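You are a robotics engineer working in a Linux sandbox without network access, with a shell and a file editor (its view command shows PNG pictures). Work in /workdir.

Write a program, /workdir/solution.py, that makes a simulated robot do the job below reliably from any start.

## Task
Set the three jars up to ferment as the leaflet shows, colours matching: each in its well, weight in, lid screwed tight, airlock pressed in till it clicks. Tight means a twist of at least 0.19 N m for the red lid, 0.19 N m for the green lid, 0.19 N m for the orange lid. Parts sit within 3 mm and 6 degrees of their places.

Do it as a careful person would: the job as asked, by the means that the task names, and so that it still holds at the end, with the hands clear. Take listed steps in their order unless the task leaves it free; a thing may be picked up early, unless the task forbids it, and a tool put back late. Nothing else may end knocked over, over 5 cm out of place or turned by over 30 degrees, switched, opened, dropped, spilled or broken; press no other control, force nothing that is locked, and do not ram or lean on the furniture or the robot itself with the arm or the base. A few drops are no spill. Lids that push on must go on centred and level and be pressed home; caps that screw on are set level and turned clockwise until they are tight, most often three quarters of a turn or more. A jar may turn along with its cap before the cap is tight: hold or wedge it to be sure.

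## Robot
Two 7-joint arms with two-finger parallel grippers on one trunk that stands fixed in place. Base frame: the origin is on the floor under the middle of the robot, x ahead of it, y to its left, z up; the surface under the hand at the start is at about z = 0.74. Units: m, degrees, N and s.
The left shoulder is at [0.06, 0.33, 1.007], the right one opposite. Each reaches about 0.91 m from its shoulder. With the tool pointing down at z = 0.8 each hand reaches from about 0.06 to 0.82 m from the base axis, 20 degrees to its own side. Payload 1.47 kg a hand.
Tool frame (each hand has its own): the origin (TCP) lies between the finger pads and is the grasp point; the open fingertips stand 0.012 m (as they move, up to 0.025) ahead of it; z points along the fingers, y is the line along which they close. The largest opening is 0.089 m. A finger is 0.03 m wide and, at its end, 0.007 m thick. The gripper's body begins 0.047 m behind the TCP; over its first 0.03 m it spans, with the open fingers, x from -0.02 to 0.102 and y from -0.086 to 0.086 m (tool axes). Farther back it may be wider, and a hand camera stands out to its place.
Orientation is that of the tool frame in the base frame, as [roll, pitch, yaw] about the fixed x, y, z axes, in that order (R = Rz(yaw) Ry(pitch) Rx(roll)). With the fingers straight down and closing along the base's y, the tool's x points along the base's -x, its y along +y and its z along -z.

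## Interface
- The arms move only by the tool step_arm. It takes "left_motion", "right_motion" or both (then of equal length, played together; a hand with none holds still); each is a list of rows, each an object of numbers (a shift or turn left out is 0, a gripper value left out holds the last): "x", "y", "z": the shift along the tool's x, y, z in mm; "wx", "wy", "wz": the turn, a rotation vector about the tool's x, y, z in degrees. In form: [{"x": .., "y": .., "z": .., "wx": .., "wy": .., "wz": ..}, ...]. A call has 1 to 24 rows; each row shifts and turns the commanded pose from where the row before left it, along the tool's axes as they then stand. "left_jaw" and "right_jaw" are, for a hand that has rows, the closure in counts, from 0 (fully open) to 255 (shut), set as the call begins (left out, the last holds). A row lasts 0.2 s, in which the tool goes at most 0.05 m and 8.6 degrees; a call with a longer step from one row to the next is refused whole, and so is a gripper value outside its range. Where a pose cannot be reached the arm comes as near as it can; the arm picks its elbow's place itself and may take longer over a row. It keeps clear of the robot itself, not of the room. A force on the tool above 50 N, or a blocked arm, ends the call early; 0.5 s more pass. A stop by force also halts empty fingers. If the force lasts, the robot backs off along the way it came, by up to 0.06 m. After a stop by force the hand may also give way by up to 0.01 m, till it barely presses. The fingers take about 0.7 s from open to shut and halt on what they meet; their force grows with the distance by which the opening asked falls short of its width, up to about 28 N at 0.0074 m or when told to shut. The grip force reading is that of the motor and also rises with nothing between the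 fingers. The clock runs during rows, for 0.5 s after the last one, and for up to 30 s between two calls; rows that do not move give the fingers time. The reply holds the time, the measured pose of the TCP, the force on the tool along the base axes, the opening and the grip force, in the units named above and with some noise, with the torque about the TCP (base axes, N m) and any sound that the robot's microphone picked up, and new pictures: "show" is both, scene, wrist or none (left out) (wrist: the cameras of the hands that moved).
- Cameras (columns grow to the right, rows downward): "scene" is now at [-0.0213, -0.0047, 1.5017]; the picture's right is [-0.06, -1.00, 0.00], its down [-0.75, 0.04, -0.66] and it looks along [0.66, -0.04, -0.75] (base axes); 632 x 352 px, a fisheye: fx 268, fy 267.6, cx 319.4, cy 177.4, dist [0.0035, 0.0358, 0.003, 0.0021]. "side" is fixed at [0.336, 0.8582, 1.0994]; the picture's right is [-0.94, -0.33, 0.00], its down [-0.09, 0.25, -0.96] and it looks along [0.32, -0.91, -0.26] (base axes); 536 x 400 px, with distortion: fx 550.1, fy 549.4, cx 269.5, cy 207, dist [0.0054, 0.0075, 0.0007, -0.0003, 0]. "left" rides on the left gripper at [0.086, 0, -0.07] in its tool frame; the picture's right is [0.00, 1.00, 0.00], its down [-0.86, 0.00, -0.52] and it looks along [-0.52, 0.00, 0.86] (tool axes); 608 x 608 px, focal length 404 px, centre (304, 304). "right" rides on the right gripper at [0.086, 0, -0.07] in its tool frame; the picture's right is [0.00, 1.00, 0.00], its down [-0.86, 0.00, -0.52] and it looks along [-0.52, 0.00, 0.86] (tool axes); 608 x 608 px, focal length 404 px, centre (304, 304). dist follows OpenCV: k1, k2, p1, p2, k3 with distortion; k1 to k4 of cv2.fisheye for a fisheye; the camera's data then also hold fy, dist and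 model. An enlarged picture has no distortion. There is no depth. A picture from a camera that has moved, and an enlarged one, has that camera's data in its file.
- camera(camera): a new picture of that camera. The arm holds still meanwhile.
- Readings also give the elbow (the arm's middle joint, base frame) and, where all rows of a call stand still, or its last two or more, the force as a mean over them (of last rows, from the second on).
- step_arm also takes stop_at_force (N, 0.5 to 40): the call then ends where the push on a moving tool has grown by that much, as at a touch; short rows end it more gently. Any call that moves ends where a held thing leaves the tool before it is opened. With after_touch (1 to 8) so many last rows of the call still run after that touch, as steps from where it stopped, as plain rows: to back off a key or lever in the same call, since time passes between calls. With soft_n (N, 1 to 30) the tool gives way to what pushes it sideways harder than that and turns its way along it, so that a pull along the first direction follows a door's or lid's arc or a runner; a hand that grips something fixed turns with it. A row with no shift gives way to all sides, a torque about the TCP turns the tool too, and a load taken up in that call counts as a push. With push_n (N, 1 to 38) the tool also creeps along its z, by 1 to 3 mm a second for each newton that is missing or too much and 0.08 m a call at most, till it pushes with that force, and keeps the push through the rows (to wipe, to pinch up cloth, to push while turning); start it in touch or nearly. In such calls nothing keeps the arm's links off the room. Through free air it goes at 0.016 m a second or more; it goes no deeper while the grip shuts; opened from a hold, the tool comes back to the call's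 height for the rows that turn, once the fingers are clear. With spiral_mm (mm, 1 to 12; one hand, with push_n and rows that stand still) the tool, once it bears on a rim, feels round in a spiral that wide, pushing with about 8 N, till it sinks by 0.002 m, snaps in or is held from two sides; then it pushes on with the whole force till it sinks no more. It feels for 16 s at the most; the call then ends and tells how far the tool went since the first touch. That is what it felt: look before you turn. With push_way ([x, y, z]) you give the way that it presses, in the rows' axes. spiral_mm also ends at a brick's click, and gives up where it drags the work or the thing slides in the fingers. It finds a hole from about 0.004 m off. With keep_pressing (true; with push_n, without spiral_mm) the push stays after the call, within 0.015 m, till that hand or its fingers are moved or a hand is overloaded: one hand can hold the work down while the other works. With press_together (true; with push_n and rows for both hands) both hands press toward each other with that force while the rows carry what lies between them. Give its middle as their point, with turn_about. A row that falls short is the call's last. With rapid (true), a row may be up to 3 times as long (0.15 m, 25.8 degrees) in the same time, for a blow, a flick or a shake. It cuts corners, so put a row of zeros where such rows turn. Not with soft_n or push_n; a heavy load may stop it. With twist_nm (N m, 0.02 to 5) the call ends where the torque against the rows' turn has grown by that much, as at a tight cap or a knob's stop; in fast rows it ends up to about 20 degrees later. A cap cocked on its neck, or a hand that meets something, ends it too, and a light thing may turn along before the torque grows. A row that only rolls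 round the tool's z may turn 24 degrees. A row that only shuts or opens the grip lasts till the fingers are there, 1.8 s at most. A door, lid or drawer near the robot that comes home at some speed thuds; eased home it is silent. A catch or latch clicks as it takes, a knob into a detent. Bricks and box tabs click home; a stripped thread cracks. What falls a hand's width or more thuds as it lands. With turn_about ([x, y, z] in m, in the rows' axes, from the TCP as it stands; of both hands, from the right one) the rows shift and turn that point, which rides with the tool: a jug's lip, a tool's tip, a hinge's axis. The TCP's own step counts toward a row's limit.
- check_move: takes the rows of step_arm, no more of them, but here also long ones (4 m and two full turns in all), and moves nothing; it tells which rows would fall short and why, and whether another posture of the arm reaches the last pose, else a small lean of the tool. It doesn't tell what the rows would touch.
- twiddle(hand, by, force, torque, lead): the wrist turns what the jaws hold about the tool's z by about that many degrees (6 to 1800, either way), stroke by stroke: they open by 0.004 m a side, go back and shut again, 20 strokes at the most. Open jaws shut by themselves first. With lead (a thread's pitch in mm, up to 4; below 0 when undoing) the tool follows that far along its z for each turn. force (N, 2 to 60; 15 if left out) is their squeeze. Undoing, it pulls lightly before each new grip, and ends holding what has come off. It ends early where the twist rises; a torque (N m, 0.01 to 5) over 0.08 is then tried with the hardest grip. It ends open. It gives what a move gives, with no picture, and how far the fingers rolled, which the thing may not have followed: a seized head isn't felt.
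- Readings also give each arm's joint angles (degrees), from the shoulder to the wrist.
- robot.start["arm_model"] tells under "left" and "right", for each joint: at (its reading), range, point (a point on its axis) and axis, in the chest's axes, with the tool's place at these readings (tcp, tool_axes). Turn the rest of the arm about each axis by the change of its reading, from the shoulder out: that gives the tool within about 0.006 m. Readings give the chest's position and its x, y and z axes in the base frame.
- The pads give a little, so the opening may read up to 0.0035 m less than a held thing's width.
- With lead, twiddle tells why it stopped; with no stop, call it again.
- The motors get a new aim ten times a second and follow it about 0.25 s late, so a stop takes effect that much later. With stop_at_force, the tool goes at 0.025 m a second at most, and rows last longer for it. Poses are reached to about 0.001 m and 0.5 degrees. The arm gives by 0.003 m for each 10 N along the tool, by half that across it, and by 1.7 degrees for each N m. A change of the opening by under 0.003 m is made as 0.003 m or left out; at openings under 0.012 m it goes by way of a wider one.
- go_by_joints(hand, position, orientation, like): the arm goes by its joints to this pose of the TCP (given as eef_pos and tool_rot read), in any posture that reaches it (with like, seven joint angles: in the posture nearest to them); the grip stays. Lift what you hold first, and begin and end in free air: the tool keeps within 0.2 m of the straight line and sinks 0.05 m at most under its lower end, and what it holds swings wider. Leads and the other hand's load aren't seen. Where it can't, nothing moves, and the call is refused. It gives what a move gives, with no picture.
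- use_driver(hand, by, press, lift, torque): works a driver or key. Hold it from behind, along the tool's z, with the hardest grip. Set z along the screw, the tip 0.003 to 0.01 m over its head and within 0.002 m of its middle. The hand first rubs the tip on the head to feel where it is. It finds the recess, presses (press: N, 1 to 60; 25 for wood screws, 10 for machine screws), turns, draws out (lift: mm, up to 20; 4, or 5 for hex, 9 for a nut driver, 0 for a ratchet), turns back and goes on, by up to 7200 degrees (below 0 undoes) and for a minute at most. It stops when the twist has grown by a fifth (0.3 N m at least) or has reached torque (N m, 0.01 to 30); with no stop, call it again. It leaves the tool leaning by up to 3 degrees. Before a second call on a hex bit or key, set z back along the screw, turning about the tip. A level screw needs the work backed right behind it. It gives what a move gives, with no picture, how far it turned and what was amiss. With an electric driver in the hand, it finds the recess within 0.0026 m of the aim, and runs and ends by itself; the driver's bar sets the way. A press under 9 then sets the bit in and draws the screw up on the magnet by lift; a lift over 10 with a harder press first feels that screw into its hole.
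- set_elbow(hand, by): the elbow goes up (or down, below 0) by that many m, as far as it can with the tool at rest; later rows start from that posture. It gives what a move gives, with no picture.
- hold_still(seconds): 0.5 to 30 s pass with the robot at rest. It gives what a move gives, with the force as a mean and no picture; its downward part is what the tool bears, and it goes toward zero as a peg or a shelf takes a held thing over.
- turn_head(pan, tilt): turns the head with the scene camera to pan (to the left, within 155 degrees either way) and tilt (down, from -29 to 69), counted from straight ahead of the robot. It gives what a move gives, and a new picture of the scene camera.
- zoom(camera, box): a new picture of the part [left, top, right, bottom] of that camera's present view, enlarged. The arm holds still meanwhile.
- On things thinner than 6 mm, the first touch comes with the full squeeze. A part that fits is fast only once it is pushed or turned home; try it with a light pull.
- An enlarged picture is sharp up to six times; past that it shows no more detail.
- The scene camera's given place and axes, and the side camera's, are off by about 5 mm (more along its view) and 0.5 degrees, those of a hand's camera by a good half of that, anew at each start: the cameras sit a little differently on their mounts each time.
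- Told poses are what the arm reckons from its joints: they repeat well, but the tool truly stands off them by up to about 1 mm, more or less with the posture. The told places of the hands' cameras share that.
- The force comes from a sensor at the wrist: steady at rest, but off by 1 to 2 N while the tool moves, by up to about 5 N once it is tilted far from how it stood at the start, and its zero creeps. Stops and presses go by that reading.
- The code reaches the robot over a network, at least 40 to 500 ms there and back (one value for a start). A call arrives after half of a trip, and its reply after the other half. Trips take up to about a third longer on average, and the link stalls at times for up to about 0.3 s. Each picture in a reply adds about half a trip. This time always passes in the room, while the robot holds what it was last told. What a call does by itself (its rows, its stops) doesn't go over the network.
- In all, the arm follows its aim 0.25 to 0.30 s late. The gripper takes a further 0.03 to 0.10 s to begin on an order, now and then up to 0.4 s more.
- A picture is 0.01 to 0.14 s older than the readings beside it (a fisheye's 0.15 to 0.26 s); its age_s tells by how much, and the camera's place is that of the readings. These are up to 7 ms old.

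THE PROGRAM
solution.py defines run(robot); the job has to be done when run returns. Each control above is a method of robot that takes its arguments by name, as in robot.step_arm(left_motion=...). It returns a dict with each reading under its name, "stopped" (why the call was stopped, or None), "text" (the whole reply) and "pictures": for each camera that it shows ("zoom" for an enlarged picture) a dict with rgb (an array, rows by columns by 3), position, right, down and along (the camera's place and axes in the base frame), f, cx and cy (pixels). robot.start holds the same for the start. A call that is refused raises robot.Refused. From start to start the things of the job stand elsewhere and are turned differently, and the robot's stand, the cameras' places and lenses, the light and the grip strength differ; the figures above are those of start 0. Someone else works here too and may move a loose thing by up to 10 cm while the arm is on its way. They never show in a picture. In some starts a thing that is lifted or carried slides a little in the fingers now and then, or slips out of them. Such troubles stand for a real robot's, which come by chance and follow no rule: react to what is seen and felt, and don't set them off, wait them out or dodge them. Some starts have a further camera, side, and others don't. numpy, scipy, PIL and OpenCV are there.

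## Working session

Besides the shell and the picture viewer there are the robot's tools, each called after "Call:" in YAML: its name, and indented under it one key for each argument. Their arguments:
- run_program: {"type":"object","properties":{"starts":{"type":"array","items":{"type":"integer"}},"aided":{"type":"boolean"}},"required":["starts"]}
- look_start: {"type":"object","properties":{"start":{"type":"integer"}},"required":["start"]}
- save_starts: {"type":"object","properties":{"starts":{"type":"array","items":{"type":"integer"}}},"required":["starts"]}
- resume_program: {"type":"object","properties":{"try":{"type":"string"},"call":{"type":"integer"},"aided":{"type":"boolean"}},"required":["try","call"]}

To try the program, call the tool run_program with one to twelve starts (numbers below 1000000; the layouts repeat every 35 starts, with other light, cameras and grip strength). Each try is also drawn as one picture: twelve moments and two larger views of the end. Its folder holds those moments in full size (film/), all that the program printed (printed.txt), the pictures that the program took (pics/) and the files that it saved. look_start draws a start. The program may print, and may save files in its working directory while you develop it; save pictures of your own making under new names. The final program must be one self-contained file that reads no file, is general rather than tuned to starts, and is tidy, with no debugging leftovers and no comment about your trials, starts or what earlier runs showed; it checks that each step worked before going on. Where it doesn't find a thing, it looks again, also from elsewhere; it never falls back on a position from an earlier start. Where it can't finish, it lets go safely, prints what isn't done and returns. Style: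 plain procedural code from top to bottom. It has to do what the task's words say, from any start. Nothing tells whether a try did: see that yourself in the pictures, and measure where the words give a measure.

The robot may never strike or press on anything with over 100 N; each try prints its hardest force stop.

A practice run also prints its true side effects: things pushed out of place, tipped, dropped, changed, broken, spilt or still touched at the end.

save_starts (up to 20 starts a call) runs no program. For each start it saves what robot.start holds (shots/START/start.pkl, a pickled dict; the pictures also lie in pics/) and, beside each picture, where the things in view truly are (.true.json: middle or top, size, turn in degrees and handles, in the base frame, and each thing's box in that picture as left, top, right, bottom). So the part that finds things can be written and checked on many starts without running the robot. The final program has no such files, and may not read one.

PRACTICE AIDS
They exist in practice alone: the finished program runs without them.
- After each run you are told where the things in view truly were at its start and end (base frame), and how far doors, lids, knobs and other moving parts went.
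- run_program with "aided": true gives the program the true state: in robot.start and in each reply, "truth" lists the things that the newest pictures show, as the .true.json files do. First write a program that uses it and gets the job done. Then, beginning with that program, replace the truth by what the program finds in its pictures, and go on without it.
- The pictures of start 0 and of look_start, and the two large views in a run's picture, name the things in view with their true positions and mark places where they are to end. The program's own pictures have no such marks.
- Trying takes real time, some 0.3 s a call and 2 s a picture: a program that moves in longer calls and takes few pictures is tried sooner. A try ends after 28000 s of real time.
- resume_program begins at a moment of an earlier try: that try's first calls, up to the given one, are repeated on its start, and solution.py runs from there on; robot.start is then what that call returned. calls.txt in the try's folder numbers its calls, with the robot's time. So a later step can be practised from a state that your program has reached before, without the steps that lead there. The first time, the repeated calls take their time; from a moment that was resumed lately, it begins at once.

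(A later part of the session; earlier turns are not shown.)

```bash
cd /workdir/dev; cat p1_motion.py p2_vision.py
```

```text
"""Sets three jars up to ferment: jars into their wells, then weights, lids and airlocks."""
import itertools
import math

import cv2
import numpy as np
from scipy.optimize import least_squares
from scipy.spatial.transform import Rotation

COLOURS = ("red", "green", "orange")
UP = np.array([0.0, 0.0, 1.0])

# The robot. A hand's attitude is its heading (where its camera side points) and its lean from
# straight down toward that heading, so the fingers always close along a level line.
SIDE = {"left": 1.0, "right": -1.0}
SHOULDER = {"left": np.array([0.06, 0.33, 1.007]), "right": np.array([0.06, -0.33, 1.007])}
OTHER = {"left": "right", "right": "left"}
TCP, CAMERA = np.zeros(3), np.array([0.086, 0.0, -0.07])
FULL_GAP = 0.089
# How far the aim of a pushing hand is shifted along x, y and z for each N that is amiss.
GIVE = np.array([0.0003, 0.0003, 0.0005])

# Heights above the table and sizes of the parts, in m.
TABLE = 0.74
BOARD_TOP, WELL_FLOOR, WELL_PITCH = 0.028, 0.008, 0.105
JAR_HEIGHT, JAR_RADIUS, VEG_TOP = 0.108, 0.0315, 0.070
WEIGHT_HEIGHT, KNOB_WIDTH = 0.022, 0.014
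LID_SKIRT, LID_HEIGHT, LID_RADIUS = 0.016, 0.020, 0.030
AIRLOCK_HEIGHT, AIRLOCK_FOOT = 0.083, 0.012
RIM = TABLE + WELL_FLOOR + JAR_HEIGHT

state = {}


class Trouble(Exception):
    """A step did not go as it should."""


def at(point, z):
    return np.array([point[0], point[1], z], float)


def apart(a, b):
    return math.hypot(a[0] - b[0], a[1] - b[1])


def way(degrees):
    return np.array([math.cos(math.radians(degrees)), math.sin(math.radians(degrees)), 0.0])


def wrap(degrees):
    return (degrees + 180.0) % 360.0 - 180.0


# ---------------------------------------------------------------------------------------- moving

def call(name, **given):
    try:
        reply = getattr(state["robot"], name)(**given)
    except state["robot"].Refused as refusal:
        raise Trouble(f"{name} was refused: {refusal}")
    if "left_eef_pos" in reply:
        state["reading"] = reply
    state["clicks"] += any(sound in reply["text"].partition("heard:")[2] for sound in ("snap", "click"))
    return reply


def reading(hand, name):
    return np.array(state["reading"][f"{hand}_{name}"], float)


def measured(hand):
    return reading(hand, "eef_pos"), Rotation.from_euler("xyz", reading(hand, "tool_rot"), degrees=True).as_matrix()


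def load(hand, point=TCP):
    """The force on the tool, and as a fourth value the twist about the upright line through a point of it."""
    force = reading(hand, "contact_force")
    torque = reading(hand, "wrist_torque") - np.cross(measured(hand)[1] @ point, force)
    return np.append(force, torque[2])


def attitude(heading, lean):
    return Rotation.from_euler("xyz", [180.0, -lean, heading], degrees=True).as_matrix()


def righting_lean(axis):
    """The lean at which this direction of the tool frame points up."""
    return math.degrees(math.atan2(axis[0], -axis[2]))


def bearing(hand, point):
    """The heading that points from the shoulder to the point."""
    return math.degrees(math.atan2(point[1] - SHOULDER[hand][1], point[0] - SHOULDER[hand][0]))


def in_reach(hand, tcp, heading, lean, limit=0.630):
    """Whether the wrist stays this near the shoulder."""
    z = attitude(heading, lean)[:, 2]
    to_shoulder = SHOULDER[hand] - (tcp - 0.247 * z)
    along = to_shoulder @ z
    return math.hypot(along, np.linalg.norm(to_shoulder - along * z) - 0.076) <= limit


def way_in_reach(hand, *poses, limit=0.640):
    """Whether the straight moves through these poses, each of x, y, z, heading and lean, stay in reach."""
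    between = np.concatenate([np.linspace(first, second, 8)[1:] for first, second in zip(poses, poses[1:])])
    return all(in_reach(hand, pose[:3], pose[3], pose[4], limit) for pose in between)


def least_lean(hand, tcp, off_heading=0.0, limit=0.630):
    for lean in range(60):
        if in_reach(hand, tcp, bearing(hand, tcp) + off_heading, lean, limit):
            return float(lean)
    raise Trouble("it is out of reach")


def fingertip(gap):
    """The middle between the fingertips in the tool frame: they advance as they close."""
    return np.array([0.0, 0.0, math.sqrt(0.055 ** 2 - (0.0355 - (FULL_GAP - gap) / 2) ** 2) - 0.030])


def place_of(hand, point=TCP):
    """Where a point of the tool frame is commanded to be."""
    aim = state[hand]
    return aim["position"] + aim["axes"] @ point


def follow_reading(hand, share):
    """Draws the record of the commanded pose toward the measured one."""
    aim = state[hand]
    position, axes = measured(hand)
    shift = position - aim["position"]
    turn = Rotation.from_matrix(axes @ aim["axes"].T).as_rotvec()
    aim["position"] = aim["position"] + shift * (1.0 if np.linalg.norm(shift) > 0.0016 else share)
    turn = turn * (1.0 if np.linalg.norm(turn) > 0.012 else share)
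    aim["axes"] = Rotation.from_rotvec(turn).as_matrix() @ aim["axes"]


def move(hand, goal, heading=None, lean=None, point=TCP, step=0.04, turn=7.0, gap=None, free=True, **options):
    """Takes a point of the tool frame straight to the goal. A free move has to arrive; any other may be stopped."""
    aim = state[hand]
    start, heading0, lean0 = place_of(hand, point), aim["heading"], aim["lean"]
    heading = heading0 if heading is None else heading
    lean = lean0 if lean is None else lean
    swing = math.hypot(heading - heading0, lean - lean0)
    length = np.linalg.norm(goal - start) + math.radians(swing) * np.linalg.norm(point)
    count = max(1, math.ceil(length / step), math.ceil(swing / turn))
    if gap is not None:
        options[f"{hand}_jaw"] = int(round(255 * (1 - gap / FULL_GAP)))

    def pose_at(share):
        h, l = heading0 + share * (heading - heading0), lean0 + share * (lean - lean0)
        axes = attitude(h, l)
        return {"position": start + share * (goal - start) - axes @ point, "axes": axes, "heading": h, "lean": l}

    for first in range(0, count, 24):
        last, rows = min(first + 24, count), []
        for k in range(first, last):
            pose = pose_at((k + 1) / count)
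            shift = aim["axes"].T @ (pose["position"] - aim["position"]) * 1000
            roll = Rotation.from_matrix(aim["axes"].T @ pose["axes"]).as_rotvec(degrees=True)
            rows.append(dict(zip(("x", "y", "z", "wx", "wy", "wz"), map(float, [*shift, *roll]))))
            aim = pose
        reply = call("step_arm", **{f"{hand}_motion": rows}, **options)
        position, axes = measured(hand)

        def miss(pose):
            off = Rotation.from_matrix(axes @ pose["axes"].T).magnitude()
            return np.linalg.norm(position - pose["position"]) + 0.1 * off

        short = miss(aim) > 0.008
        if reply["stopped"] or (short and free):
            aim = min((pose_at(s) for s in np.linspace(first / count, last / count, 200)), key=miss)
        state[hand] = aim
        if "now the measured one" in (reply["stopped"] or ""):
            follow_reading(hand, 1.0)
        elif free:
            follow_reading(hand, 0.2)
        if "left the tool" in (reply["stopped"] or ""):
            raise Trouble("it slipped out of the fingers")
        if free and (reply["stopped"] or short):
            raise Trouble(f"the {hand} arm did not get through: {reply['stopped'] or 'out of reach'}")
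        if reply["stopped"]:
            break
    return reply


def lower(hand, z, point, force, step=0.005, **options):
    """Lowers a point of the tool to a height, or until it meets something; gives the height reached."""
    move(hand, at(place_of(hand, point), z), point=point, step=step, free=False, stop_at_force=force, **options)
    return place_of(hand, point)[2]


def press(hand, zero, most, depth):
    """Presses down in small steps, giving way sideways, till it clicks, bears with so many N or has gone so deep."""
    clicks, floor, force = state["clicks"], place_of(hand)[2] - depth, load(hand) - zero
    while state["clicks"] == clicks and force[2] < most and place_of(hand)[2] > floor:
        move(hand, place_of(hand) + at(GIVE * force[:3], -0.002), step=0.0015, free=False)
        force = load(hand) - zero
    move(hand, measured(hand)[0], step=0.004, free=False)


def lift(hand, z, point=TCP, step=0.03, **options):
    return move(hand, at(place_of(hand, point), z), point=point, step=step, **options)


def set_gap(hand, gap, **options):
    """Sets the fingers and gives the opening that they reach."""
    jaw = {f"{hand}_motion": [{"z": 0.0}] * 3, f"{hand}_jaw": int(round(255 * (1 - gap / FULL_GAP)))}
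    call("step_arm", **jaw, **options)
    return float(reading(hand, "finger_gap"))


def swing_to(hand, position, heading, lean):
    """Goes by the joints into the plain elbow-up posture."""
    like = [-SIDE[hand] * bearing(hand, position), 0.0, 0.0, 110.0, 0.0, 70.0, 0.0]
    reply = call("go_by_joints", hand=hand, position=[float(v) for v in position],
                 orientation=[180.0, -float(lean), float(heading)], like=like)
    state[hand] = {"position": np.array(position, float), "axes": attitude(heading, lean), "heading": heading, "lean": lean}
    follow_reading(hand, 0.0)
    if reply["stopped"]:
        raise Trouble(f"the {hand} arm did not get through: {reply['stopped']}")


def travel(hand, goal, heading, lean, height, point=TCP, **options):
    """Up to a clear height, across, and down to the goal."""
    if place_of(hand, point)[2] < height - 0.003:
        lift(hand, height, point)
    move(hand, at(goal, max(height, goal[2])), heading, lean, point, **options)
    if goal[2] < height - 0.003:
        move(hand, goal, point=point)


# ---------------------------------------------------------------------------------------- seeing

# A thing is a dict of kind, colour, foot and axis. Its shape is a list of convex turned parts:
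# (radius, height above the foot) pairs, and the look of that part, with {} for the thing's colour.
RING = [(0.0429, 0.0)], "{}"
BAND = [(0.032, 0.074), (0.032, 0.081)], "{} jar"
GLASS = [(0.0309, 0.005), (0.0309, 0.087), (0.0266, 0.108)], "grey"
DISC = [(0.0194, 0.0), (0.02055, 0.0012), (0.02055, 0.0088), (0.0194, 0.010)], "glass"
SKIRT = [(0.03025, 0.0), (0.03025, 0.0158)], "{}"
GROMMET = [(0.0104, 0.016), (0.0104, 0.020)], "dark"
CAP = [(0.0165, 0.075), (0.0165, 0.081), (0.0145, 0.083)], "{}"
SHAPE = {
    "well": [RING, ([(0.036, 0.0002)], None)],
    "jar": [([(0.026, 0.004), (0.026, 0.068)], "{} jar"), BAND],
    "mouth": [GLASS, ([(0.024, 0.070)], None)],
    "weight": [DISC, ([(0.007, 0.010), (0.007, 0.022)], "glass")],
    "lid": [SKIRT, GROMMET],
    "airlock": [CAP, ([(0.014, 0.038), (0.014, 0.075)], "white"), ([(0.008, 0.016), (0.008, 0.038)], "white"),
                ([(0.0045, 0.0), (0.0045, 0.016)], "white")],
}
EDGES = {"well": [RING], "jar": [BAND], "mouth": [GLASS], "weight": [DISC], "lid": [SKIRT, GROMMET], "airlock": [CAP]}
OUTLINE_POINTS = 90
# The tilts at which a thing comes to rest, each with the height of its foot above the table.
RESTS = {
    "well": [(0, BOARD_TOP)],
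    "jar": [(0, 0.0), (90, JAR_RADIUS)],
    "weight": [(0, 0.0), (90, 0.021), (139, 0.021), (180, 0.022)],
    "lid": [(0, 0.0), (90, LID_RADIUS), (180, 0.020)],
    "airlock": [(0, AIRLOCK_FOOT), (88, 0.014)],
}


def ramp(values, low, high):
    return np.clip((values - low) / (high - low), 0.0, 1.0)


def develop(taken, camera):
    """Adds to a picture how much each pixel has of each look, judged against the colour of the table."""
    picture = {key: np.array(taken[key], float) for key in ("position", "right", "down", "along", "f", "cx", "cy")}
    smooth = cv2.GaussianBlur(taken["rgb"].astype(np.float32), (0, 0), 0.8)
    if camera not in state["table"]:
        lit = smooth[smooth[..., 1] > 0.6 * np.median(smooth[..., 1])]
        blue = np.log((lit[:, 2] + 6) / (lit[:, 0] + 6))
        state["table"][camera] = np.median(lit[abs(blue - np.percentile(blue, 80)) < 0.12], 0)
    r, g, b = np.moveaxis(np.log((smooth + 6) / (state["table"][camera] + 6)), -1, 0)
    light, warm, yellow = g, r - g, g - b
    picture["hue"] = smooth / state["table"][camera] @ np.array([[0, 1, 0], [0.3, -1, 1], [0, 0, -1]], np.float32)
    picture["shows"] = {
        "red": ramp(warm - yellow, 0.35, 0.75),
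        "green": ramp(yellow - 1.5 * warm, 0.4, 0.8),
        "orange": ramp(np.minimum(warm, yellow + 0.05), 0.53, 0.66),
        "red jar": ramp(warm - yellow, 0.05, 0.25),
        "green jar": ramp(yellow, 0.18, 0.3) * ramp(yellow - warm, 0.02, 0.12) * ramp(warm, 0.37, 0.27),
        "orange jar": ramp(np.minimum(warm, 1.6 * yellow), 0.35, 0.65),
        "glass": ramp(yellow - warm, 0.04, 0.10) * ramp(yellow, 0.38, 0.28) * ramp(light, -0.65, -0.4),
        "grey": ramp(light, -0.1, -0.35) * ramp(warm, 0.5, 0.35) * ramp(yellow, 0.45, 0.3),
        "white": ramp(light, 0.0, 0.2) * ramp(warm, 0.03, 0.08) * ramp(warm + yellow, 0.75, 0.55),
        "dark": ramp(np.maximum(r, g), -0.15, -0.6),
    }
    return picture


def remounted(picture, mount):
    """The picture with its camera shifted and turned, in the camera's own axes."""
    axes = np.stack([picture["right"], picture["down"], picture["along"]], 1)
    right, down, along = (axes @ Rotation.from_rotvec(mount[3:]).as_matrix()).T
    return dict(picture, position=picture["position"] + axes @ mount[:3], right=right, down=down, along=along)


def project(picture, points):
    ray = points - picture["position"]
    flat = np.stack([ray @ picture["right"], ray @ picture["down"]], -1) / np.maximum(ray @ picture["along"], 0.02)[..., None]
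    return flat * picture["f"] + [picture["cx"], picture["cy"]]


def in_view(picture, pixels, margin):
    return ((pixels > margin) & (pixels < np.array(picture["hue"].shape[1::-1]) - margin)).all(-1)


def sample(image, pixels):
    return cv2.remap(image, (pixels - 0.5).astype(np.float32), None, cv2.INTER_LINEAR)


def across(axis):
    """Two unit vectors square to the axis and to each other."""
    first = np.cross(axis, [0.6, 0.8, 0.01] if abs(axis[2]) > 0.5 else UP)
    first /= np.linalg.norm(first)
    return np.array([first, np.cross(axis, first)])


def surface(thing, profile, count=72):
    angles = np.arange(count) * 2 * np.pi / count
    outward = np.stack([np.cos(angles), np.sin(angles)], 1) @ across(thing["axis"])
    return np.concatenate([thing["foot"] + height * thing["axis"] + radius * outward for radius, height in profile])


def middle(thing):
    """The middle of a thing's main part."""
    return thing["foot"] + thing["axis"] * np.mean([height for _, height in SHAPE[thing["kind"]][0][0]])


def upright(thing):
    return thing["axis"][2] > math.cos(math.radians(5))


def rings(thing):
    """The thing's outer shape as (radius, height) pairs."""
    if thing["kind"] == "jar":
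        return [(JAR_RADIUS, 0.0), (JAR_RADIUS, 0.044), (JAR_RADIUS, 0.087), (0.027, JAR_HEIGHT)]
    return [ring for profile, _ in SHAPE[thing["kind"]] for ring in profile]


def hull(thing):
    return surface(thing, rings(thing), 16)


def likeness(picture, thing, shifts):
    """How well the picture shows the thing, from 0 to 1, at each of these shifts of its place."""
    centre = project(picture, middle(thing))
    spots = project(picture, middle(thing) + shifts)
    if not in_view(picture, spots, -40).any():
        return np.zeros(len(shifts))
    pieces = []
    for part in SHAPE[thing["kind"]]:
        points, look = surface(thing, part[0], 24), part[1] and part[1].format(thing["colour"])
        staves = [points[[k, (k + 1) % 24, 24 + k, 24 + (k + 1) % 24]] for k in range(24)] if part is BAND else [points]
        pieces += [(points.mean(0) @ (picture["position"] - middle(thing)), project(picture, stave) - centre, look) for stave in staves]
    looks = list(dict.fromkeys([None] + [look for _, _, look in pieces]))
    size = max(np.abs(corners).max() for _, corners, _ in pieces)
    scale = min(1.0, 40 / size)
    border = int(size * scale / 6) + 2
    half = int(size * scale) + border + 1
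    drawing = np.zeros((2 * half + 1, 2 * half + 1), np.uint8)
    for _, corners, look in sorted(pieces, key=lambda piece: piece[0]):
        cv2.fillConvexPoly(drawing, cv2.convexHull(np.round((corners * scale + half) * 16).astype(np.int32)), looks.index(look), shift=4)
    spots = np.clip(spots, -200, 850) * scale
    corner = spots.min(0) - half - 1
    window = np.array([[scale, 0, scale / 2 - corner[0]], [0, scale, scale / 2 - corner[1]]])
    extent = tuple(int(v) for v in spots.max(0) - corner + half + 3)
    answers = []
    for number, look in enumerate(looks):
        inside = (drawing == number).astype(np.float32)
        if look and inside.sum() > 0.04 * np.count_nonzero(drawing):
            around = cv2.dilate(inside, cv2.getStructuringElement(cv2.MORPH_ELLIPSE, (2 * border + 1,) * 2)) - inside
            seen = cv2.warpAffine(picture["shows"][look], window, extent)
            answers.append(cv2.matchTemplate(seen, inside / inside.sum() - around / around.sum(), cv2.TM_CCORR))
    return sample(np.mean(answers[:1] + answers, 0), (spots - corner - half + 0.5)[:, None])[:, 0]


def grid(half, step, axes=np.eye(3)[:2]):
    line = np.arange(-round(half / step), round(half / step) + 1) * step
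    return np.stack(np.meshgrid(*[line] * len(axes)), -1).reshape(-1, len(axes)) @ axes


def search(pictures, poses, shifts):
    """The pose, with one of the shifts, that the pictures show best. It comes with its score."""
    best = None
    for pose in poses:
        scores = np.mean([likeness(picture, pose, shifts) for picture in pictures], 0) * (1.0 if upright(pose) else 0.85)
        if best is None or scores.max() > best["score"]:
            best = dict(pose, foot=pose["foot"] + shifts[scores.argmax()], score=float(scores.max()))
    return best


def posed(thing, place, axis):
    """The thing with the middle of its main part at this place."""
    thing = dict(thing, axis=axis)
    return dict(thing, foot=thing["foot"] + place - middle(thing))


def seen_at(picture, pixel, z):
    """The point at this height that a pixel shows."""
    ray = picture["along"] + (pixel - [picture["cx"], picture["cy"]]) / picture["f"] @ [picture["right"], picture["down"]]
    return picture["position"] + ray * (z - picture["position"][2]) / ray[2]


def resting_poses(thing, picture, pixel, rests, floor=TABLE, step=20):
    """The thing in each of these rests and in every direction, at this spot of the picture."""
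    poses = []
    for tilt, height in rests:
        for heading in range(0, 360, step) if tilt % 180 else [0]:
            axis = UP * math.cos(math.radians(tilt)) + way(heading) * math.sin(math.radians(tilt))
            z = middle(dict(thing, foot=UP * (floor + height), axis=axis))[2]
            poses.append(posed(thing, seen_at(picture, pixel, z), axis))
    return poses


def on_table(point):
    return 0.33 < point[0] < 0.95 and abs(point[1]) < 0.66


def pixels_per_metre(picture):
    return picture["f"] / (picture["position"][2] - TABLE)


def papers(picture):
    """The outlines of the large white patches."""
    outlines = cv2.findContours((picture["shows"]["white"] > 0.5).astype(np.uint8), cv2.RETR_EXTERNAL, cv2.CHAIN_APPROX_NONE)[0]
    return [outline for outline in outlines if cv2.contourArea(outline) > (0.07 * pixels_per_metre(picture)) ** 2]


def covered(picture, outlines, margin):
    """A mask of the outlines' hulls, widened by so many m on the table."""
    mask = np.zeros(picture["hue"].shape[:2], np.float32)
    for outline in outlines:
        corners = cv2.convexHull(outline.astype(np.int32))
        cv2.fillConvexPoly(mask, corners, 1.0)
        cv2.polylines(mask, [corners], True, 1.0, 1 + int(2 * margin * pixels_per_metre(picture)))
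    return mask


def sightings(picture, thing, others):
    """The places where the picture shows something like the thing, other than known things and the leaflet's drawings."""
    known = covered(picture, [project(picture, hull(other)) for other in others], 0.0)
    paper = covered(picture, papers(picture), 0.006)
    reach, found = int(0.02 * pixels_per_metre(picture)), []
    crowd = cv2.GaussianBlur(picture["shows"][SHAPE[thing["kind"]][0][1].format(thing["colour"])] * (1 - known), (0, 0), reach / 2)
    peaks = (crowd > 0.06) & (crowd >= cv2.dilate(crowd, np.ones((2 * reach + 1,) * 2, np.uint8)))
    for pixel, rest in itertools.product(cv2.connectedComponentsWithStats(peaks.astype(np.uint8))[3][1:], RESTS[thing["kind"]]):
        poses = resting_poses(thing, picture, pixel, [rest])
        if not on_table(poses[0]["foot"]):
            continue
        pose = search([picture], poses, grid(0.048 if thing["kind"] == "well" else 0.03, 0.002))
        if pose["score"] > 0.25:
            pose = search([picture], resting_poses(thing, picture, project(picture, middle(pose)), [rest]), grid(0.012, 0.001))
            spots = project(picture, np.array([[middle(pose), at(pose["foot"], TABLE + 0.01)]]))
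            if pose["score"] > 0.35 and sample(known, spots)[0, 0] + sample(paper, spots)[0, 1] < 0.5:
                found.append(pose)
    return found


def find_edges(picture, thing, part, reach):
    """Pairs points of a part's outline with the edges that lie within so many pixels across it."""
    points = surface(thing, part[0])
    corners = cv2.convexHull(project(picture, points).astype(np.float32), returnPoints=False)[:, 0]
    loop = points[np.append(corners, corners[0])]
    run = np.append(0, np.cumsum(np.linalg.norm(np.diff(project(picture, loop), axis=0), axis=1)))
    points = np.stack([np.interp(np.arange(OUTLINE_POINTS) * run[-1] / OUTLINE_POINTS, run, column) for column in loop.T], 1)
    pixels = project(picture, points)
    normals = (np.roll(pixels, -1, 0) - np.roll(pixels, 1, 0)) @ [[0, -1], [1, 0]]
    normals /= np.linalg.norm(normals, axis=1, keepdims=True)
    steps = np.arange(-reach - 3, reach + 3.1, 0.5)
    lines = pixels[:, None] + steps[:, None] * normals[:, None]
    hues, own = sample(picture["hue"], lines), sample(picture["shows"][part[1].format(thing["colour"])], lines)
    change = np.linalg.norm(hues[:, 7:-3] - hues[:, 3:-7], axis=2)
    ends = own[:, :-10] - own[:, 10:]
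    rows = np.arange(OUTLINE_POINTS)
    best = 1 + (change * (0.1 + np.maximum(ends, 0)))[:, 1:-1].argmax(1)
    for _ in range(2):
        best = np.clip(best + np.argmax([change[rows, best + k] for k in (-1, 0, 1)], 0) - 1, 1, change.shape[1] - 2)
    before, peak, after = (change[rows, best + k] for k in (-1, 0, 1))
    fine = 0.5 * (before - after) / np.minimum(before + after - 2 * peak, -1e-6)
    edges = pixels + (steps[best + 5] + 0.5 * np.clip(fine, -1, 1))[:, None] * normals
    clear = in_view(picture, pixels, reach + 4) & (peak > 0.025) & (peak >= np.maximum(before, after)) & (ends[rows, best] > 0.15)
    return points[clear], normals[clear], edges[clear]


def fit(pictures, thing, turns=(), reaches=(10, 5, 2)):
    """Shifts and turns the thing till its outline lies on the pictures' edges. Support is the share of it that does."""
    turns = 30 * np.reshape(turns, (-1, 3))
    for reach in reaches:
        pairs = [(picture, *find_edges(picture, thing, part, reach)) for picture in pictures for part in EDGES[thing["kind"]]]
        if sum(len(points) for _, points, _, _ in pairs) < 12:
            return dict(thing, support=0.0)
        centre = middle(thing)

        def misses(change):
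            return np.concatenate([
                ((project(picture, points + change[:3] + np.cross(change[3:] @ turns, points - centre)) - edges) * normals).sum(1)
                for picture, points, normals, edges in pairs])

        solved = least_squares(misses, np.zeros(3 + len(turns)), loss="cauchy", f_scale=reach / 6, x_scale=0.001)
        thing = posed(thing, centre + solved.x[:3], Rotation.from_rotvec(solved.x[3:] @ turns).apply(thing["axis"]))
    return dict(thing, support=np.count_nonzero(abs(solved.fun) < 0.8) / OUTLINE_POINTS / len(pairs))


def refind(picture, thing, spread, turns=()):
    """The thing as the picture shows it, within so many m of where it is thought to be."""
    return fit([picture], search([picture], [thing], grid(spread, 0.001)), turns)


def levelled(picture, thing, z):
    """The thing moved along the line of sight till its foot is at this height."""
    place = seen_at(picture, project(picture, middle(thing)), middle(thing)[2] + z - thing["foot"][2])
    return posed(thing, place, thing["axis"])


def afloat(thing):
    """How far the thing's lowest point is from a surface that could bear it."""
    floors = np.array([0.0, BOARD_TOP, {"jar": WELL_FLOOR, "airlock": AIRLOCK_FOOT}.get(thing["kind"], 0.0)])
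    return np.abs(hull(thing)[:, 2].min() - TABLE - floors).min()


def study(pictures, thing):
    """Works out from two views how a thing lies that is not plainly upright."""
    pixel, found = project(pictures[0], middle(thing)), []
    for floor in (TABLE, TABLE + BOARD_TOP):
        for rest in RESTS[thing["kind"]]:
            pose = search(pictures, resting_poses(thing, pictures[0], pixel, [rest], floor, 10), grid(0.012, 0.001))
            found.append((pose["score"], pose))
            for turns, doubt in (((), 0.0), (across(pose["axis"]), 0.04)):
                fitted = search(pictures, [fit(pictures, pose, turns, (12, 8, 5, 2))], np.zeros((1, 3)))
                found.append((fitted["score"] + 0.3 * fitted["support"] - doubt - 20 * max(afloat(fitted) - 0.003, 0), fitted))
    return max(found, key=lambda pair: pair[0])[1]
```

```bash
cd /workdir/dev; cat p3_finding.py p4_handling.py
```

```text
# --------------------------------------------------------------------------------------- finding

HEAD_TILES = ([145, 110, 335, 255], [305, 110, 495, 255])
# The support from which a fit is believed: of a thing that is partly hidden, and of one in plain view.
LIKELY, SURE = 0.4, 0.6


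def new_thing(kind, colour):
    return {"kind": kind, "colour": colour, "foot": np.zeros(3), "axis": UP, "lost": True, "placed": False,
            "missed": [], "tried": []}


def known(but=None):
    return [thing for thing in state["things"].values() if not thing["lost"] and thing is not but]


def well_of(thing):
    return state["wells"][thing["colour"]]["foot"]


def ceiling():
    """The height at which the TCP of an empty hand passes over everything."""
    return max([state["top"]] + [hull(thing)[:, 2].max() for thing in known(state["held"])]) + 0.042


def parking(hand):
    return np.array([0.42, 0.60 * SIDE[hand], 1.0])


def fly(hand, tcp, heading, lean, **options):
    """Takes an empty hand over everything to a place, drawing it in on the way where its reach requires that."""
    aim, height = state[hand], ceiling()
    start = np.array([*aim["position"][:2], max(aim["position"][2], height), aim["heading"], aim["lean"]])
    end = np.array([*tcp[:2], max(tcp[2], height), heading, lean])
    via = (start + end) / 2
    if not way_in_reach(hand, start, end):
        for _ in range(5):
            via[:3] -= 0.04 * way(bearing(hand, via))
            if way_in_reach(hand, start, via, end):
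                break
        travel(hand, via[:3], via[3], via[4], height, **options)
    travel(hand, tcp, heading, lean, height, **options)


def park(hand):
    if np.linalg.norm(place_of(hand) - parking(hand)) > 0.02:
        fly(hand, parking(hand), bearing(hand, parking(hand)), 0.0, step=0.045)


def go_over(hand, tcp, heading, lean, **options):
    """Makes this hand the working one, with the other out of the way, and takes it to a place."""
    park(OTHER[hand])
    state["hand"] = hand
    fly(hand, tcp, heading, lean, **options)


def photograph(hand):
    return remounted(develop(call("camera", camera=hand)["pictures"][hand], hand), state["mount"][hand])


def look_at(hand, place, aside=0.0):
    """A picture of a place and of a good 0.1 m around it."""
    heading = bearing(hand, place)
    tcp = at(SHOULDER[hand], ceiling()) + min(apart(SHOULDER[hand], place), 0.78) * way(heading) + aside * way(heading + 90)
    go_over(hand, tcp, bearing(hand, tcp), max(15.0, least_lean(hand, tcp)), gap=FULL_GAP)
    return photograph(hand)


def overlook(hand, place):
    """A picture from straight above a place."""
    camera, heading = at(place, ceiling() + 0.088), bearing(hand, place)
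    lean = max(12.0, least_lean(hand, camera - attitude(heading, 12.0) @ CAMERA))
    go_over(hand, camera - attitude(heading, lean) @ CAMERA, heading, lean)
    return photograph(hand)


def outlooks():
    """Sets of pictures that cover the table, each from other places: from the head, then from the hands."""
    for pan in (0, 30, -30):
        for hand in SIDE:
            park(hand)
        call("turn_head", pan=pan, tilt=48)
        tiles = [develop(call("zoom", camera="scene", box=box)["pictures"]["zoom"], "scene") for box in HEAD_TILES]
        yield [dict(tile, position=tile["position"] + state["head shift"]) for tile in tiles]
    for hand in SIDE:
        yield [look_at(hand, (x, y * SIDE[hand])) for x, y in ((0.5, 0.45), (0.78, 0.45), (0.78, 0.12), (0.5, 0.12))]


def credit(pose):
    """A sighting's score, less where it was sought in vain before, and for a jar on the board, whose wood is alike."""
    misses = sum(apart(middle(pose), place) < 0.04 for place in pose["missed"])
    on_board = pose["kind"] == "jar" and any(apart(middle(pose), well["foot"]) < 0.08 for well in state["wells"].values())
    return pose["score"] * 0.6 ** misses * (0.7 if on_board else 1.0)


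def notice(pictures, thing, within=math.inf, least=0.3):
    """Takes the best sighting, within so many m of where the thing was, for its pose. Tells whether there is one."""
    found = [pose for picture in pictures for pose in sightings(picture, thing, known(thing))
             if credit(pose) > least and apart(middle(pose), middle(thing)) < within]
    if found:
        thing.update(max(found, key=credit), lost=False)
    return bool(found)


def leaflet_discs(picture):
    """Upright cylinders that hold the leaflet, which leans back from its lower edge."""
    mask = covered(picture, papers(picture), 0.0)
    edge = [seen_at(picture, np.array([column, np.flatnonzero(mask[:, column])[-1]]), TABLE)
            for column in np.flatnonzero(mask.any(0))[::20]]
    return [(x + back, y, 0.02, TABLE + 1.4 * back) for x, y, _ in edge if x > 0.78 for back in (0.03, 0.07, 0.11, 0.15)]


def survey():
    """Finds the wells, then the parts, the plainest kinds first so that they are not taken for others."""
    wells = state["wells"].values()
    for number, pictures in enumerate(outlooks()):
        if number == 0:
            state["fixtures"] = [disc for picture in pictures for disc in leaflet_discs(picture)]
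        for thing in [*wells, *state["things"].values()]:
            if thing["lost"]:
                notice(pictures, thing)
        if not any(thing["lost"] for thing in [*wells, *state["things"].values()]):
            break
    if any(well["lost"] for well in wells):
        raise Trouble("the wells are nowhere to be seen")
    weights = sorted((state["things"]["weight", colour] for colour in COLOURS), key=lambda weight: apart(weight["foot"], SHOULDER["right"]))
    for weight, colour in zip(weights, COLOURS[::-1]):
        state["things"]["weight", colour] = dict(weight, colour=colour)


def calibrate(hand):
    """Works out from several views of the wells' rings where they are and how the hand's camera sits on its mount."""
    wells = [state["wells"][colour] for colour in COLOURS]
    centre = at(wells[1]["foot"], 0.97) + [-0.075, 0.03 * SIDE[hand], 0.0]
    seen = []
    for aside, turn, lean in ((0.12, 0, 15), (0, -120, 0), (0, 0, 0), (0, 120, 0)):
        go_over(hand, centre + [0.0, aside * SIDE[hand], 0.0], bearing(hand, centre) + turn, lean, turn=8.4)
        picture = photograph(hand)
        found = [refind(picture, well, 0.035) for well in wells]
        seen += [(picture, k, project(picture, ring["foot"])) for k, ring in enumerate(found) if ring["support"] > SURE]
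    if len(seen) < 6:
        raise Trouble("the wells are not seen well enough")

    def centres(guess):
        return [at(guess[6:], TABLE + BOARD_TOP) + k * WELL_PITCH * way(guess[8]) for k in (-1, 0, 1)]

    def misses(guess):
        return np.concatenate([project(remounted(picture, guess[:6]), centres(guess)[k]) - pixel for picture, k, pixel in seen])

    x, y, _ = wells[2]["foot"] - wells[0]["foot"]
    first = [0, 0, 0, 0, 0, 0, *wells[1]["foot"][:2], math.degrees(math.atan2(y, x))]
    solved = least_squares(misses, first, x_scale=[0.001] * 3 + [0.005] * 3 + [0.001, 0.001, 1], loss="soft_l1", f_scale=0.5).x
    state["mount"][hand] = solved[:6]
    shift = centres(solved)[1] - wells[1]["foot"]
    state["head shift"] = state["head shift"] + shift
    state["fixtures"] = [(x + shift[0], y + shift[1], radius, top) for x, y, radius, top in state["fixtures"]]
    for thing in known():
        thing["foot"] = thing["foot"] + shift
    for well, place in zip(wells, centres(solved)):
        well["foot"] = place


def keep_track(picture, but):
    """Brings the places of the other loose things in the picture up to date."""
    for thing in known(but):
        if not thing["placed"] and in_view(picture, project(picture, middle(thing)), 40):
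            pose = search([picture], [thing], grid(0.02, 0.001))
            if pose["score"] > 0.45:
                thing.update(pose)
            else:
                notice([picture], thing, 0.13, 0.5)


def locate(hand, thing):
    """Looks at the thing from near by, from two more sides unless it plainly stands upright. Tells whether it is there."""
    picture = look_at(hand, middle(thing))
    if notice([picture], thing, 0.16):
        keep_track(picture, thing)
        pose = fit([picture], thing)
        plain = pose["support"] > (LIKELY if thing["kind"] == "jar" else SURE)
        if plain and upright(thing) and abs(pose["foot"][2] - thing["foot"][2]) < 0.008:
            thing.update(levelled(picture, pose, thing["foot"][2]))
            return True
        pose = study([look_at(hand, middle(thing), aside) for aside in (0.05, -0.05)], thing)
        if pose["score"] > 0.35:
            thing.update(pose)
            return True
    thing["missed"].append(middle(thing))
    thing["lost"] = True
    return False


def find(thing):
    """Looks for the thing where it was last, and then all over the table."""
    if not thing["lost"] and locate(taker(thing), thing):
        return
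    for pictures in outlooks():
        for _ in range(2):
            if notice(pictures, thing) and locate(taker(thing), thing):
                return
    raise Trouble("it is nowhere to be seen")


# -------------------------------------------------------------------------------------- handling

# How a part is taken, standing and fallen: the point of the tool that goes onto its axis, that
# point's height above its foot, its width there, and the opening on the way in.
STANDING = {
    "jar": (TCP, 0.078, 0.0625, FULL_GAP),
    "weight": (fingertip(KNOB_WIDTH), 0.0165, KNOB_WIDTH, 0.036),
    "lid": (fingertip(0.060) - [0.006, 0.0, 0.0], 0.0, 0.060, 0.080),
    "airlock": (TCP, 0.073, 0.0325, 0.055),
}
FALLEN = {
    "jar": (TCP, 0.060, 0.0625, FULL_GAP),
    "weight": (TCP, 0.010, 0.041, 0.062),
    "lid": (TCP, 0.012, 0.060, 0.080),
    "airlock": (TCP, 0.055, 0.028, 0.050),
}
# How the hand stands when it places a part: the TCP's height above the jar, the heading off the
# bearing, the least lean, and how much more lean than is needed will still do.
PLACING = {"jar": (0.90, 0, 15, 30), "weight": (0.912, 0, 0, 3), "lid": (0.90, 45, 0, 15), "airlock": (0.965, 0, 20, 72)}
# Steps ahead and to the side by which a part feels for its seat.
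FEELERS = ((0, 0), (1, 0), (-1, 0), (0, 1), (0, -1), (2, 0), (-2, 0), (1, 1), (-1, -1), (1, -1), (-1, 1))


def worker(thing):
    """The hand that places this part."""
    if thing["kind"] == "weight":
        return min(SIDE, key=lambda hand: apart(SHOULDER[hand], well_of(thing)))
    return "left" if thing["kind"] == "jar" else "right"


def needed_lean(thing):
    z, off_heading, least, _ = PLACING[thing["kind"]]
    return max(least, least_lean(worker(thing), at(well_of(thing), z), off_heading, 0.638))


def obstacles(but):
    """Upright cylinders that hold everything but this thing, as rows of x, y, radius and top."""
    first, centre, last = (state["wells"][colour]["foot"] for colour in COLOURS)
    along = (last - first) / np.linalg.norm(last - first)
    board = [centre + s * along + t * np.cross(along, UP) for s in np.linspace(-0.14, 0.14, 8) for t in (-0.025, 0.025)]
    discs = state["fixtures"] + [(x, y, 0.04, z) for x, y, z in board]
    for thing in known(but):
        for radius, height in rings(thing):
            x, y, z = thing["foot"] + height * thing["axis"]
            discs.append((x, y, radius, z + radius * math.hypot(*thing["axis"][:2])))
    return np.array(discs)


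def fingers(gap):
    """Points on the fingers, in the tool frame."""
    levels = ((fingertip(gap)[2], 0.007), (0.0, 0.015), (-0.025, 0.03))
    return np.array([(x, side * (gap / 2 + out), z) for z, thickness in levels for x in (-0.015, 0.015)
                     for side in (-1, 1) for out in (0.0, thickness)])


def whole_hand(gap):
    """Points on the fingers, the gripper's body, its camera and the wrist, in the tool frame."""
    body = itertools.product((-0.02, 0.02), np.linspace(-0.086, 0.086, 9), (-0.047, -0.077))
    camera = itertools.product(np.linspace(0.04, 0.102, 4), (-0.025, 0.0, 0.025), (-0.047, -0.09))
    wrist = itertools.product((-0.05, 0.0), (-0.05, 0.0, 0.05), np.linspace(-0.11, -0.29, 7))
    return np.concatenate([fingers(gap), [*body, *camera, *wrist]])


def clearance(points, discs):
    beside = np.linalg.norm(points[:, None, :2] - discs[:, :2], axis=2) - discs[:, 2]
    return np.maximum(beside, points[:, None, 2] - discs[:, 3]).min()


def best_grip(thing):
    """The grip with room around it that is fit to place the part, or else to put it down better; None if there is none."""
    standing = thing["axis"][2] > 0.7
    point, height, width, opening = (STANDING if standing else FALLEN)[thing["kind"]]
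    lowest, need, hover = hull(thing)[:, 2].min(), needed_lean(thing), ceiling()
    discs = obstacles(thing)
    discs = discs[discs[:, 3] > lowest + 0.003]
    toward = math.degrees(math.atan2(thing["axis"][1], thing["axis"][0]))
    leans = need + np.arange(0, 36, 5) if standing else np.arange(-20, 31, 10)
    grips = []
    for hand, turn, lean in itertools.product(SIDE, range(0, 360, 15), leans):
        off_heading = wrap(toward + turn - bearing(hand, middle(thing)))
        heading = bearing(hand, middle(thing)) + off_heading
        axes = attitude(heading, lean)
        tcp = thing["foot"] + height * thing["axis"] - axes @ point
        tcp[2] = max(tcp[2], lowest + 0.003 - (fingers(width) @ axes[2]).min())
        askew = abs(thing["axis"] @ axes[:, 1])
        if abs(off_heading) > 155 or askew > 0.15 or not in_reach(hand, at(tcp, hover), heading, lean, 0.638):
            continue
        spare = righting_lean(thing["axis"] @ axes) - need
        direct = hand == worker(thing) and -4 < spare <= PLACING[thing["kind"]][3] and (standing or thing["kind"] == "airlock")
        cost = 100 * (not direct) + abs(off_heading) / 10 + abs(spare) / 3 + 50 * askew + 60 * (spare + need < -20)
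        cost += 5000 * max(0.0, 0.02 - clearance(tcp + whole_hand(opening) @ axes.T, discs))
        cost += 30 * sum(other == hand and abs(wrap(before - heading)) < 20 for other, before in thing["tried"])
        grips.append({"hand": hand, "tcp": tcp, "heading": heading, "lean": float(lean), "width": width, "opening": opening,
                      "direct": direct, "cost": cost})
    return min(grips, key=lambda grip: grip["cost"], default=None)


def taker(thing):
    grip = best_grip(thing)
    return grip["hand"] if grip else min(SIDE, key=lambda hand: apart(SHOULDER[hand], thing["foot"]))


def pick(thing, grip):
    """Closes the hand on the thing, after a last look from just above it."""
    hand, above = grip["hand"], min(ceiling(), hull(thing)[:, 2].max() + 0.04)
    thing["tried"].append((hand, grip["heading"]))
    go_over(hand, at(grip["tcp"], ceiling()), grip["heading"], grip["lean"], gap=grip["opening"])
    if lower(hand, above, TCP, 6, step=0.01) > above + 0.003:
        raise Trouble("something is in the hand's way")
    picture = photograph(hand)
    pose = refind(picture, thing, 0.012)
    if pose["score"] < 0.3:
        raise Trouble("it is no longer there")
    sound = pose["support"] > LIKELY and abs(pose["foot"][2] - thing["foot"][2]) < 0.008
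    pose = levelled(picture, pose, thing["foot"][2]) if sound else thing
    tcp = grip["tcp"] + pose["foot"] - thing["foot"]
    thing["foot"] = pose["foot"]
    move(hand, at(tcp, above))
    if lower(hand, tcp[2], TCP, 6) > tcp[2] + 0.003:
        raise Trouble("the fingers met something")
    if abs(set_gap(hand, 0.0) - grip["width"]) > 0.005:
        thing["missed"].append(middle(thing))
        raise Trouble("the fingers did not close on it")
    position, axes = measured(hand)
    axis = thing["axis"] @ axes * [1, 0, 1]
    thing.update(grip=grip, tried=[], merit=LIKELY)
    thing["held"] = (thing["foot"] - position) @ axes * [1, 0, 1], axis / np.linalg.norm(axis)
    state["held"] = thing


def as_held(hand, thing):
    """The held thing in the base frame."""
    position, axes = measured(hand)
    return dict(thing, foot=position + axes @ thing["held"][0], axis=axes @ thing["held"][1])


def still_held(hand, thing):
    return reading(hand, "finger_gap") > thing["grip"]["width"] - 0.007


def inspect(hand, thing):
    """Looks whether the held thing has slid. Gives its foot in the tool frame and the lean that makes it upright."""
    picture = photograph(hand)
    if not still_held(hand, thing):
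        raise Trouble("it slipped out of the fingers")
    position, axes = measured(hand)
    expected, found = as_held(hand, thing), []
    slides = [0 * UP] + [length * direction for length in np.arange(0.003, 0.031, 0.003) for direction in (-UP, axes[:, 2])]
    for slide, turns in itertools.product(slides, ([], [axes[:, 1]])):
        pose = fit([picture], dict(expected, foot=expected["foot"] + slide), turns, (8, 4, 2))
        shift = middle(pose) - middle(expected)
        slid = np.linalg.norm(shift) > 0.002
        if np.linalg.norm(shift - slide) < 0.004:
            doubt = 0.15 if thing["kind"] == "airlock" else 0.06 * (not slid)
            found.append((pose["support"] - 0.04 * slid - doubt * len(turns), slid, pose))
    merit, slid, pose = max(found, key=lambda entry: entry[0], default=(0.0, False, None))
    if merit > (LIKELY if slid else thing["merit"] - 0.05):
        # The fingers centre what they hold: a sideways offset is the camera's own error, half of which its place shares.
        thing.update(held=((pose["foot"] - position) @ axes * [1, 0.5, 1], pose["axis"] @ axes), merit=merit)
    return thing["held"][0], righting_lean(thing["held"][1])


def load_points(thing):
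    """Points on the hand and on the thing that it holds, in the tool's axes and counted from the thing's foot."""
    foot, axis = thing["held"]
    return np.concatenate([whole_hand(thing["grip"]["width"]) - foot, hull(dict(thing, foot=np.zeros(3), axis=axis))])


def carry(hand, thing, goal, heading, lean):
    """Takes the held thing's foot over the goal, low over the table and round what stands on it."""
    foot, aim = thing["held"][0], state[hand]
    start, discs = place_of(hand, foot), obstacles(thing)
    attitudes = np.linspace((aim["heading"], aim["lean"]), (heading, lean), 4)
    offsets = np.concatenate([load_points(thing) @ attitude(*angles).T for angles in attitudes])
    low = TABLE + 0.05 - offsets[:, 2].min()
    needed = discs[:, 3] + 0.01 + 0.1 * rings(thing)[-1][1] * (thing["kind"] == "jar") - offsets[:, None, 2]
    point, disc = np.nonzero(needed > low)
    spots, radii, needed = discs[disc, :2] - offsets[point, :2], discs[disc, 2] + 0.015, needed[point, disc]

    def safe_height(here, there):
        line = (there - here)[:2]
        share = np.clip((spots - here[:2]) @ line / (line @ line + 1e-9), 0.0, 1.0)
        return needed[np.linalg.norm(spots - here[:2] - share[:, None] * line, axis=1) < radii].max(initial=low)

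    routes = []
    for via in [goal, *(np.array([x, y, 0.0]) for x in np.arange(0.46, 0.81, 0.035) for y in np.arange(-0.49, 0.5, 0.035))]:
        first = safe_height(start, via)
        second = max(first, safe_height(via, goal))
        cost = apart(start, via) * (1 + 25 * (first - low)) + apart(via, goal) * (1.05 + 25 * (second - low))
        routes.append((cost, via, first, second))
    for limit, (_, via, first, second) in itertools.product((0.640, 0.646), sorted(routes, key=lambda route: route[0])):
        stops = [[*at(place, z) - attitude(heading, lean) @ foot, heading, lean] for place, z in ((via, first), (via, second), (goal, second))]
        if way_in_reach(hand, [*at(start, first) - aim["axes"] @ foot, aim["heading"], aim["lean"]], *stops, limit=limit):
            break
    else:
        raise Trouble("there is no way to carry it")
    lift(hand, max(first, start[2]), foot, step=0.01)
    foot, _ = inspect(hand, thing)
    travel(hand, at(via, first), heading, lean, first, foot, step=0.03)
    if via is not goal:
        travel(hand, at(goal, second), heading, lean, second, foot, step=0.03)


def release(hand, gap, gently_to=0.0):
    """Opens the fingers and takes the hand up and clear, slowly as far as the given height."""
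    thing, state["held"] = state["held"], None
    if thing:
        thing.update(as_held(hand, thing))
    set_gap(hand, gap)
    if place_of(hand)[2] < gently_to:
        lift(hand, gently_to, step=0.003)
    lift(hand, max(ceiling(), place_of(hand)[2]), step=0.02)


def put_down(hand, thing):
    """Puts the held thing on a free spot that its worker reaches, as nearly upright as the hand can turn it."""
    foot, lean = thing["held"][0], righting_lean(thing["held"][1])
    turnable = lean > -20 and thing["kind"] != "airlock"
    lean = min(lean, 75.0) if turnable else thing["grip"]["lean"]
    off_heading = 0.0 if abs(righting_lean(thing["held"][1])) < 45 else -80.0 * SIDE[hand]
    discs, points, here, spots = obstacles(thing), load_points(thing), place_of(hand, foot), []
    for x, y in itertools.product(np.arange(0.46, 0.63, 0.02), np.arange(-0.4, 0.41, 0.02)):
        heading = bearing(hand, (x, y)) + off_heading
        offsets = points @ attitude(heading, lean).T
        spot, hover = np.array([x, y, TABLE - offsets[:, 2].min()]), np.array([x, y, ceiling()])
        if in_reach(hand, hover, heading, lean, 0.62) and in_reach(worker(thing), hover, bearing(worker(thing), spot), 0.0, 0.62):
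            spots.append((min(clearance(spot + offsets, discs[discs[:, 3] > TABLE]), 0.05) - 0.03 * apart(spot, here), spot, heading))
    if not spots:
        raise Trouble("there is no free spot for it")
    _, spot, heading = max(spots, key=lambda entry: entry[0])
    carry(hand, thing, spot, heading, lean)
    lower(hand, spot[2] - 0.004, thing["held"][0], 3)
    release(hand, thing["grip"]["opening"])


def fetch(thing, there=False):
    """Gets the thing into its worker's hand, by way of the table where it needs a new grip. There: it was just seen."""
    for _ in range(4):
        if not there:
            find(thing)
        grip, there = best_grip(thing), False
        if not grip:
            raise Trouble("it is out of reach")
        pick(thing, grip)
        if grip["direct"]:
            return grip["hand"]
        put_down(grip["hand"], thing)
    raise Trouble("there is no good grip on it")


def seat(hand, thing, place, above, home, spacing, push=0.0):
    """Lowers the held thing into its place, with a push of so many N, and feels round where it stops short of home."""
    heading, least = bearing(hand, place) + PLACING[thing["kind"]][1], needed_lean(thing)
    carry(hand, thing, place, heading, max(righting_lean(thing["held"][1]), least))
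    for number, (ahead, aside) in enumerate(FEELERS):
        if number in (0, 1, 5):
            foot, lean = inspect(hand, thing)
        spot = place + spacing * (ahead * way(heading) + aside * way(heading + 90))
        move(hand, at(spot, max(above, place_of(hand, foot)[2])), lean=max(lean, least - 3), point=foot)
        zero = load(hand)
        depth = lower(hand, home[0], foot, 3, step=0.003) - home[0]
        if push and depth > 0.001:
            press(hand, zero, push, depth + 0.003)
        if place_of(hand, foot)[2] < home[1]:
            return foot
        lift(hand, max(above, place_of(hand, foot)[2] + 0.005), foot, step=0.01)
    raise Trouble("it does not go into its place")


def recover():
    """Puts down what the working hand still holds, and takes the hand clear."""
    hand, thing = state["hand"], state["held"]
    if thing and set_gap(hand, 0.0) and still_held(hand, thing):
        try:
            put_down(hand, thing)
        except Trouble as trouble:
            print(f"It could not be put on a free spot: {trouble}.")
    thing = state["held"]
    if thing and still_held(hand, thing):
        lower(hand, TABLE, thing["held"][0], 3)
    elif thing:
        thing.update(foot=at(place_of(hand), TABLE), axis=UP)
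        state["held"] = None
    squeezing = reading(hand, "grip_force") > 5
    release(hand, min(FULL_GAP, float(reading(hand, "finger_gap")) + 0.005 * squeezing))
```

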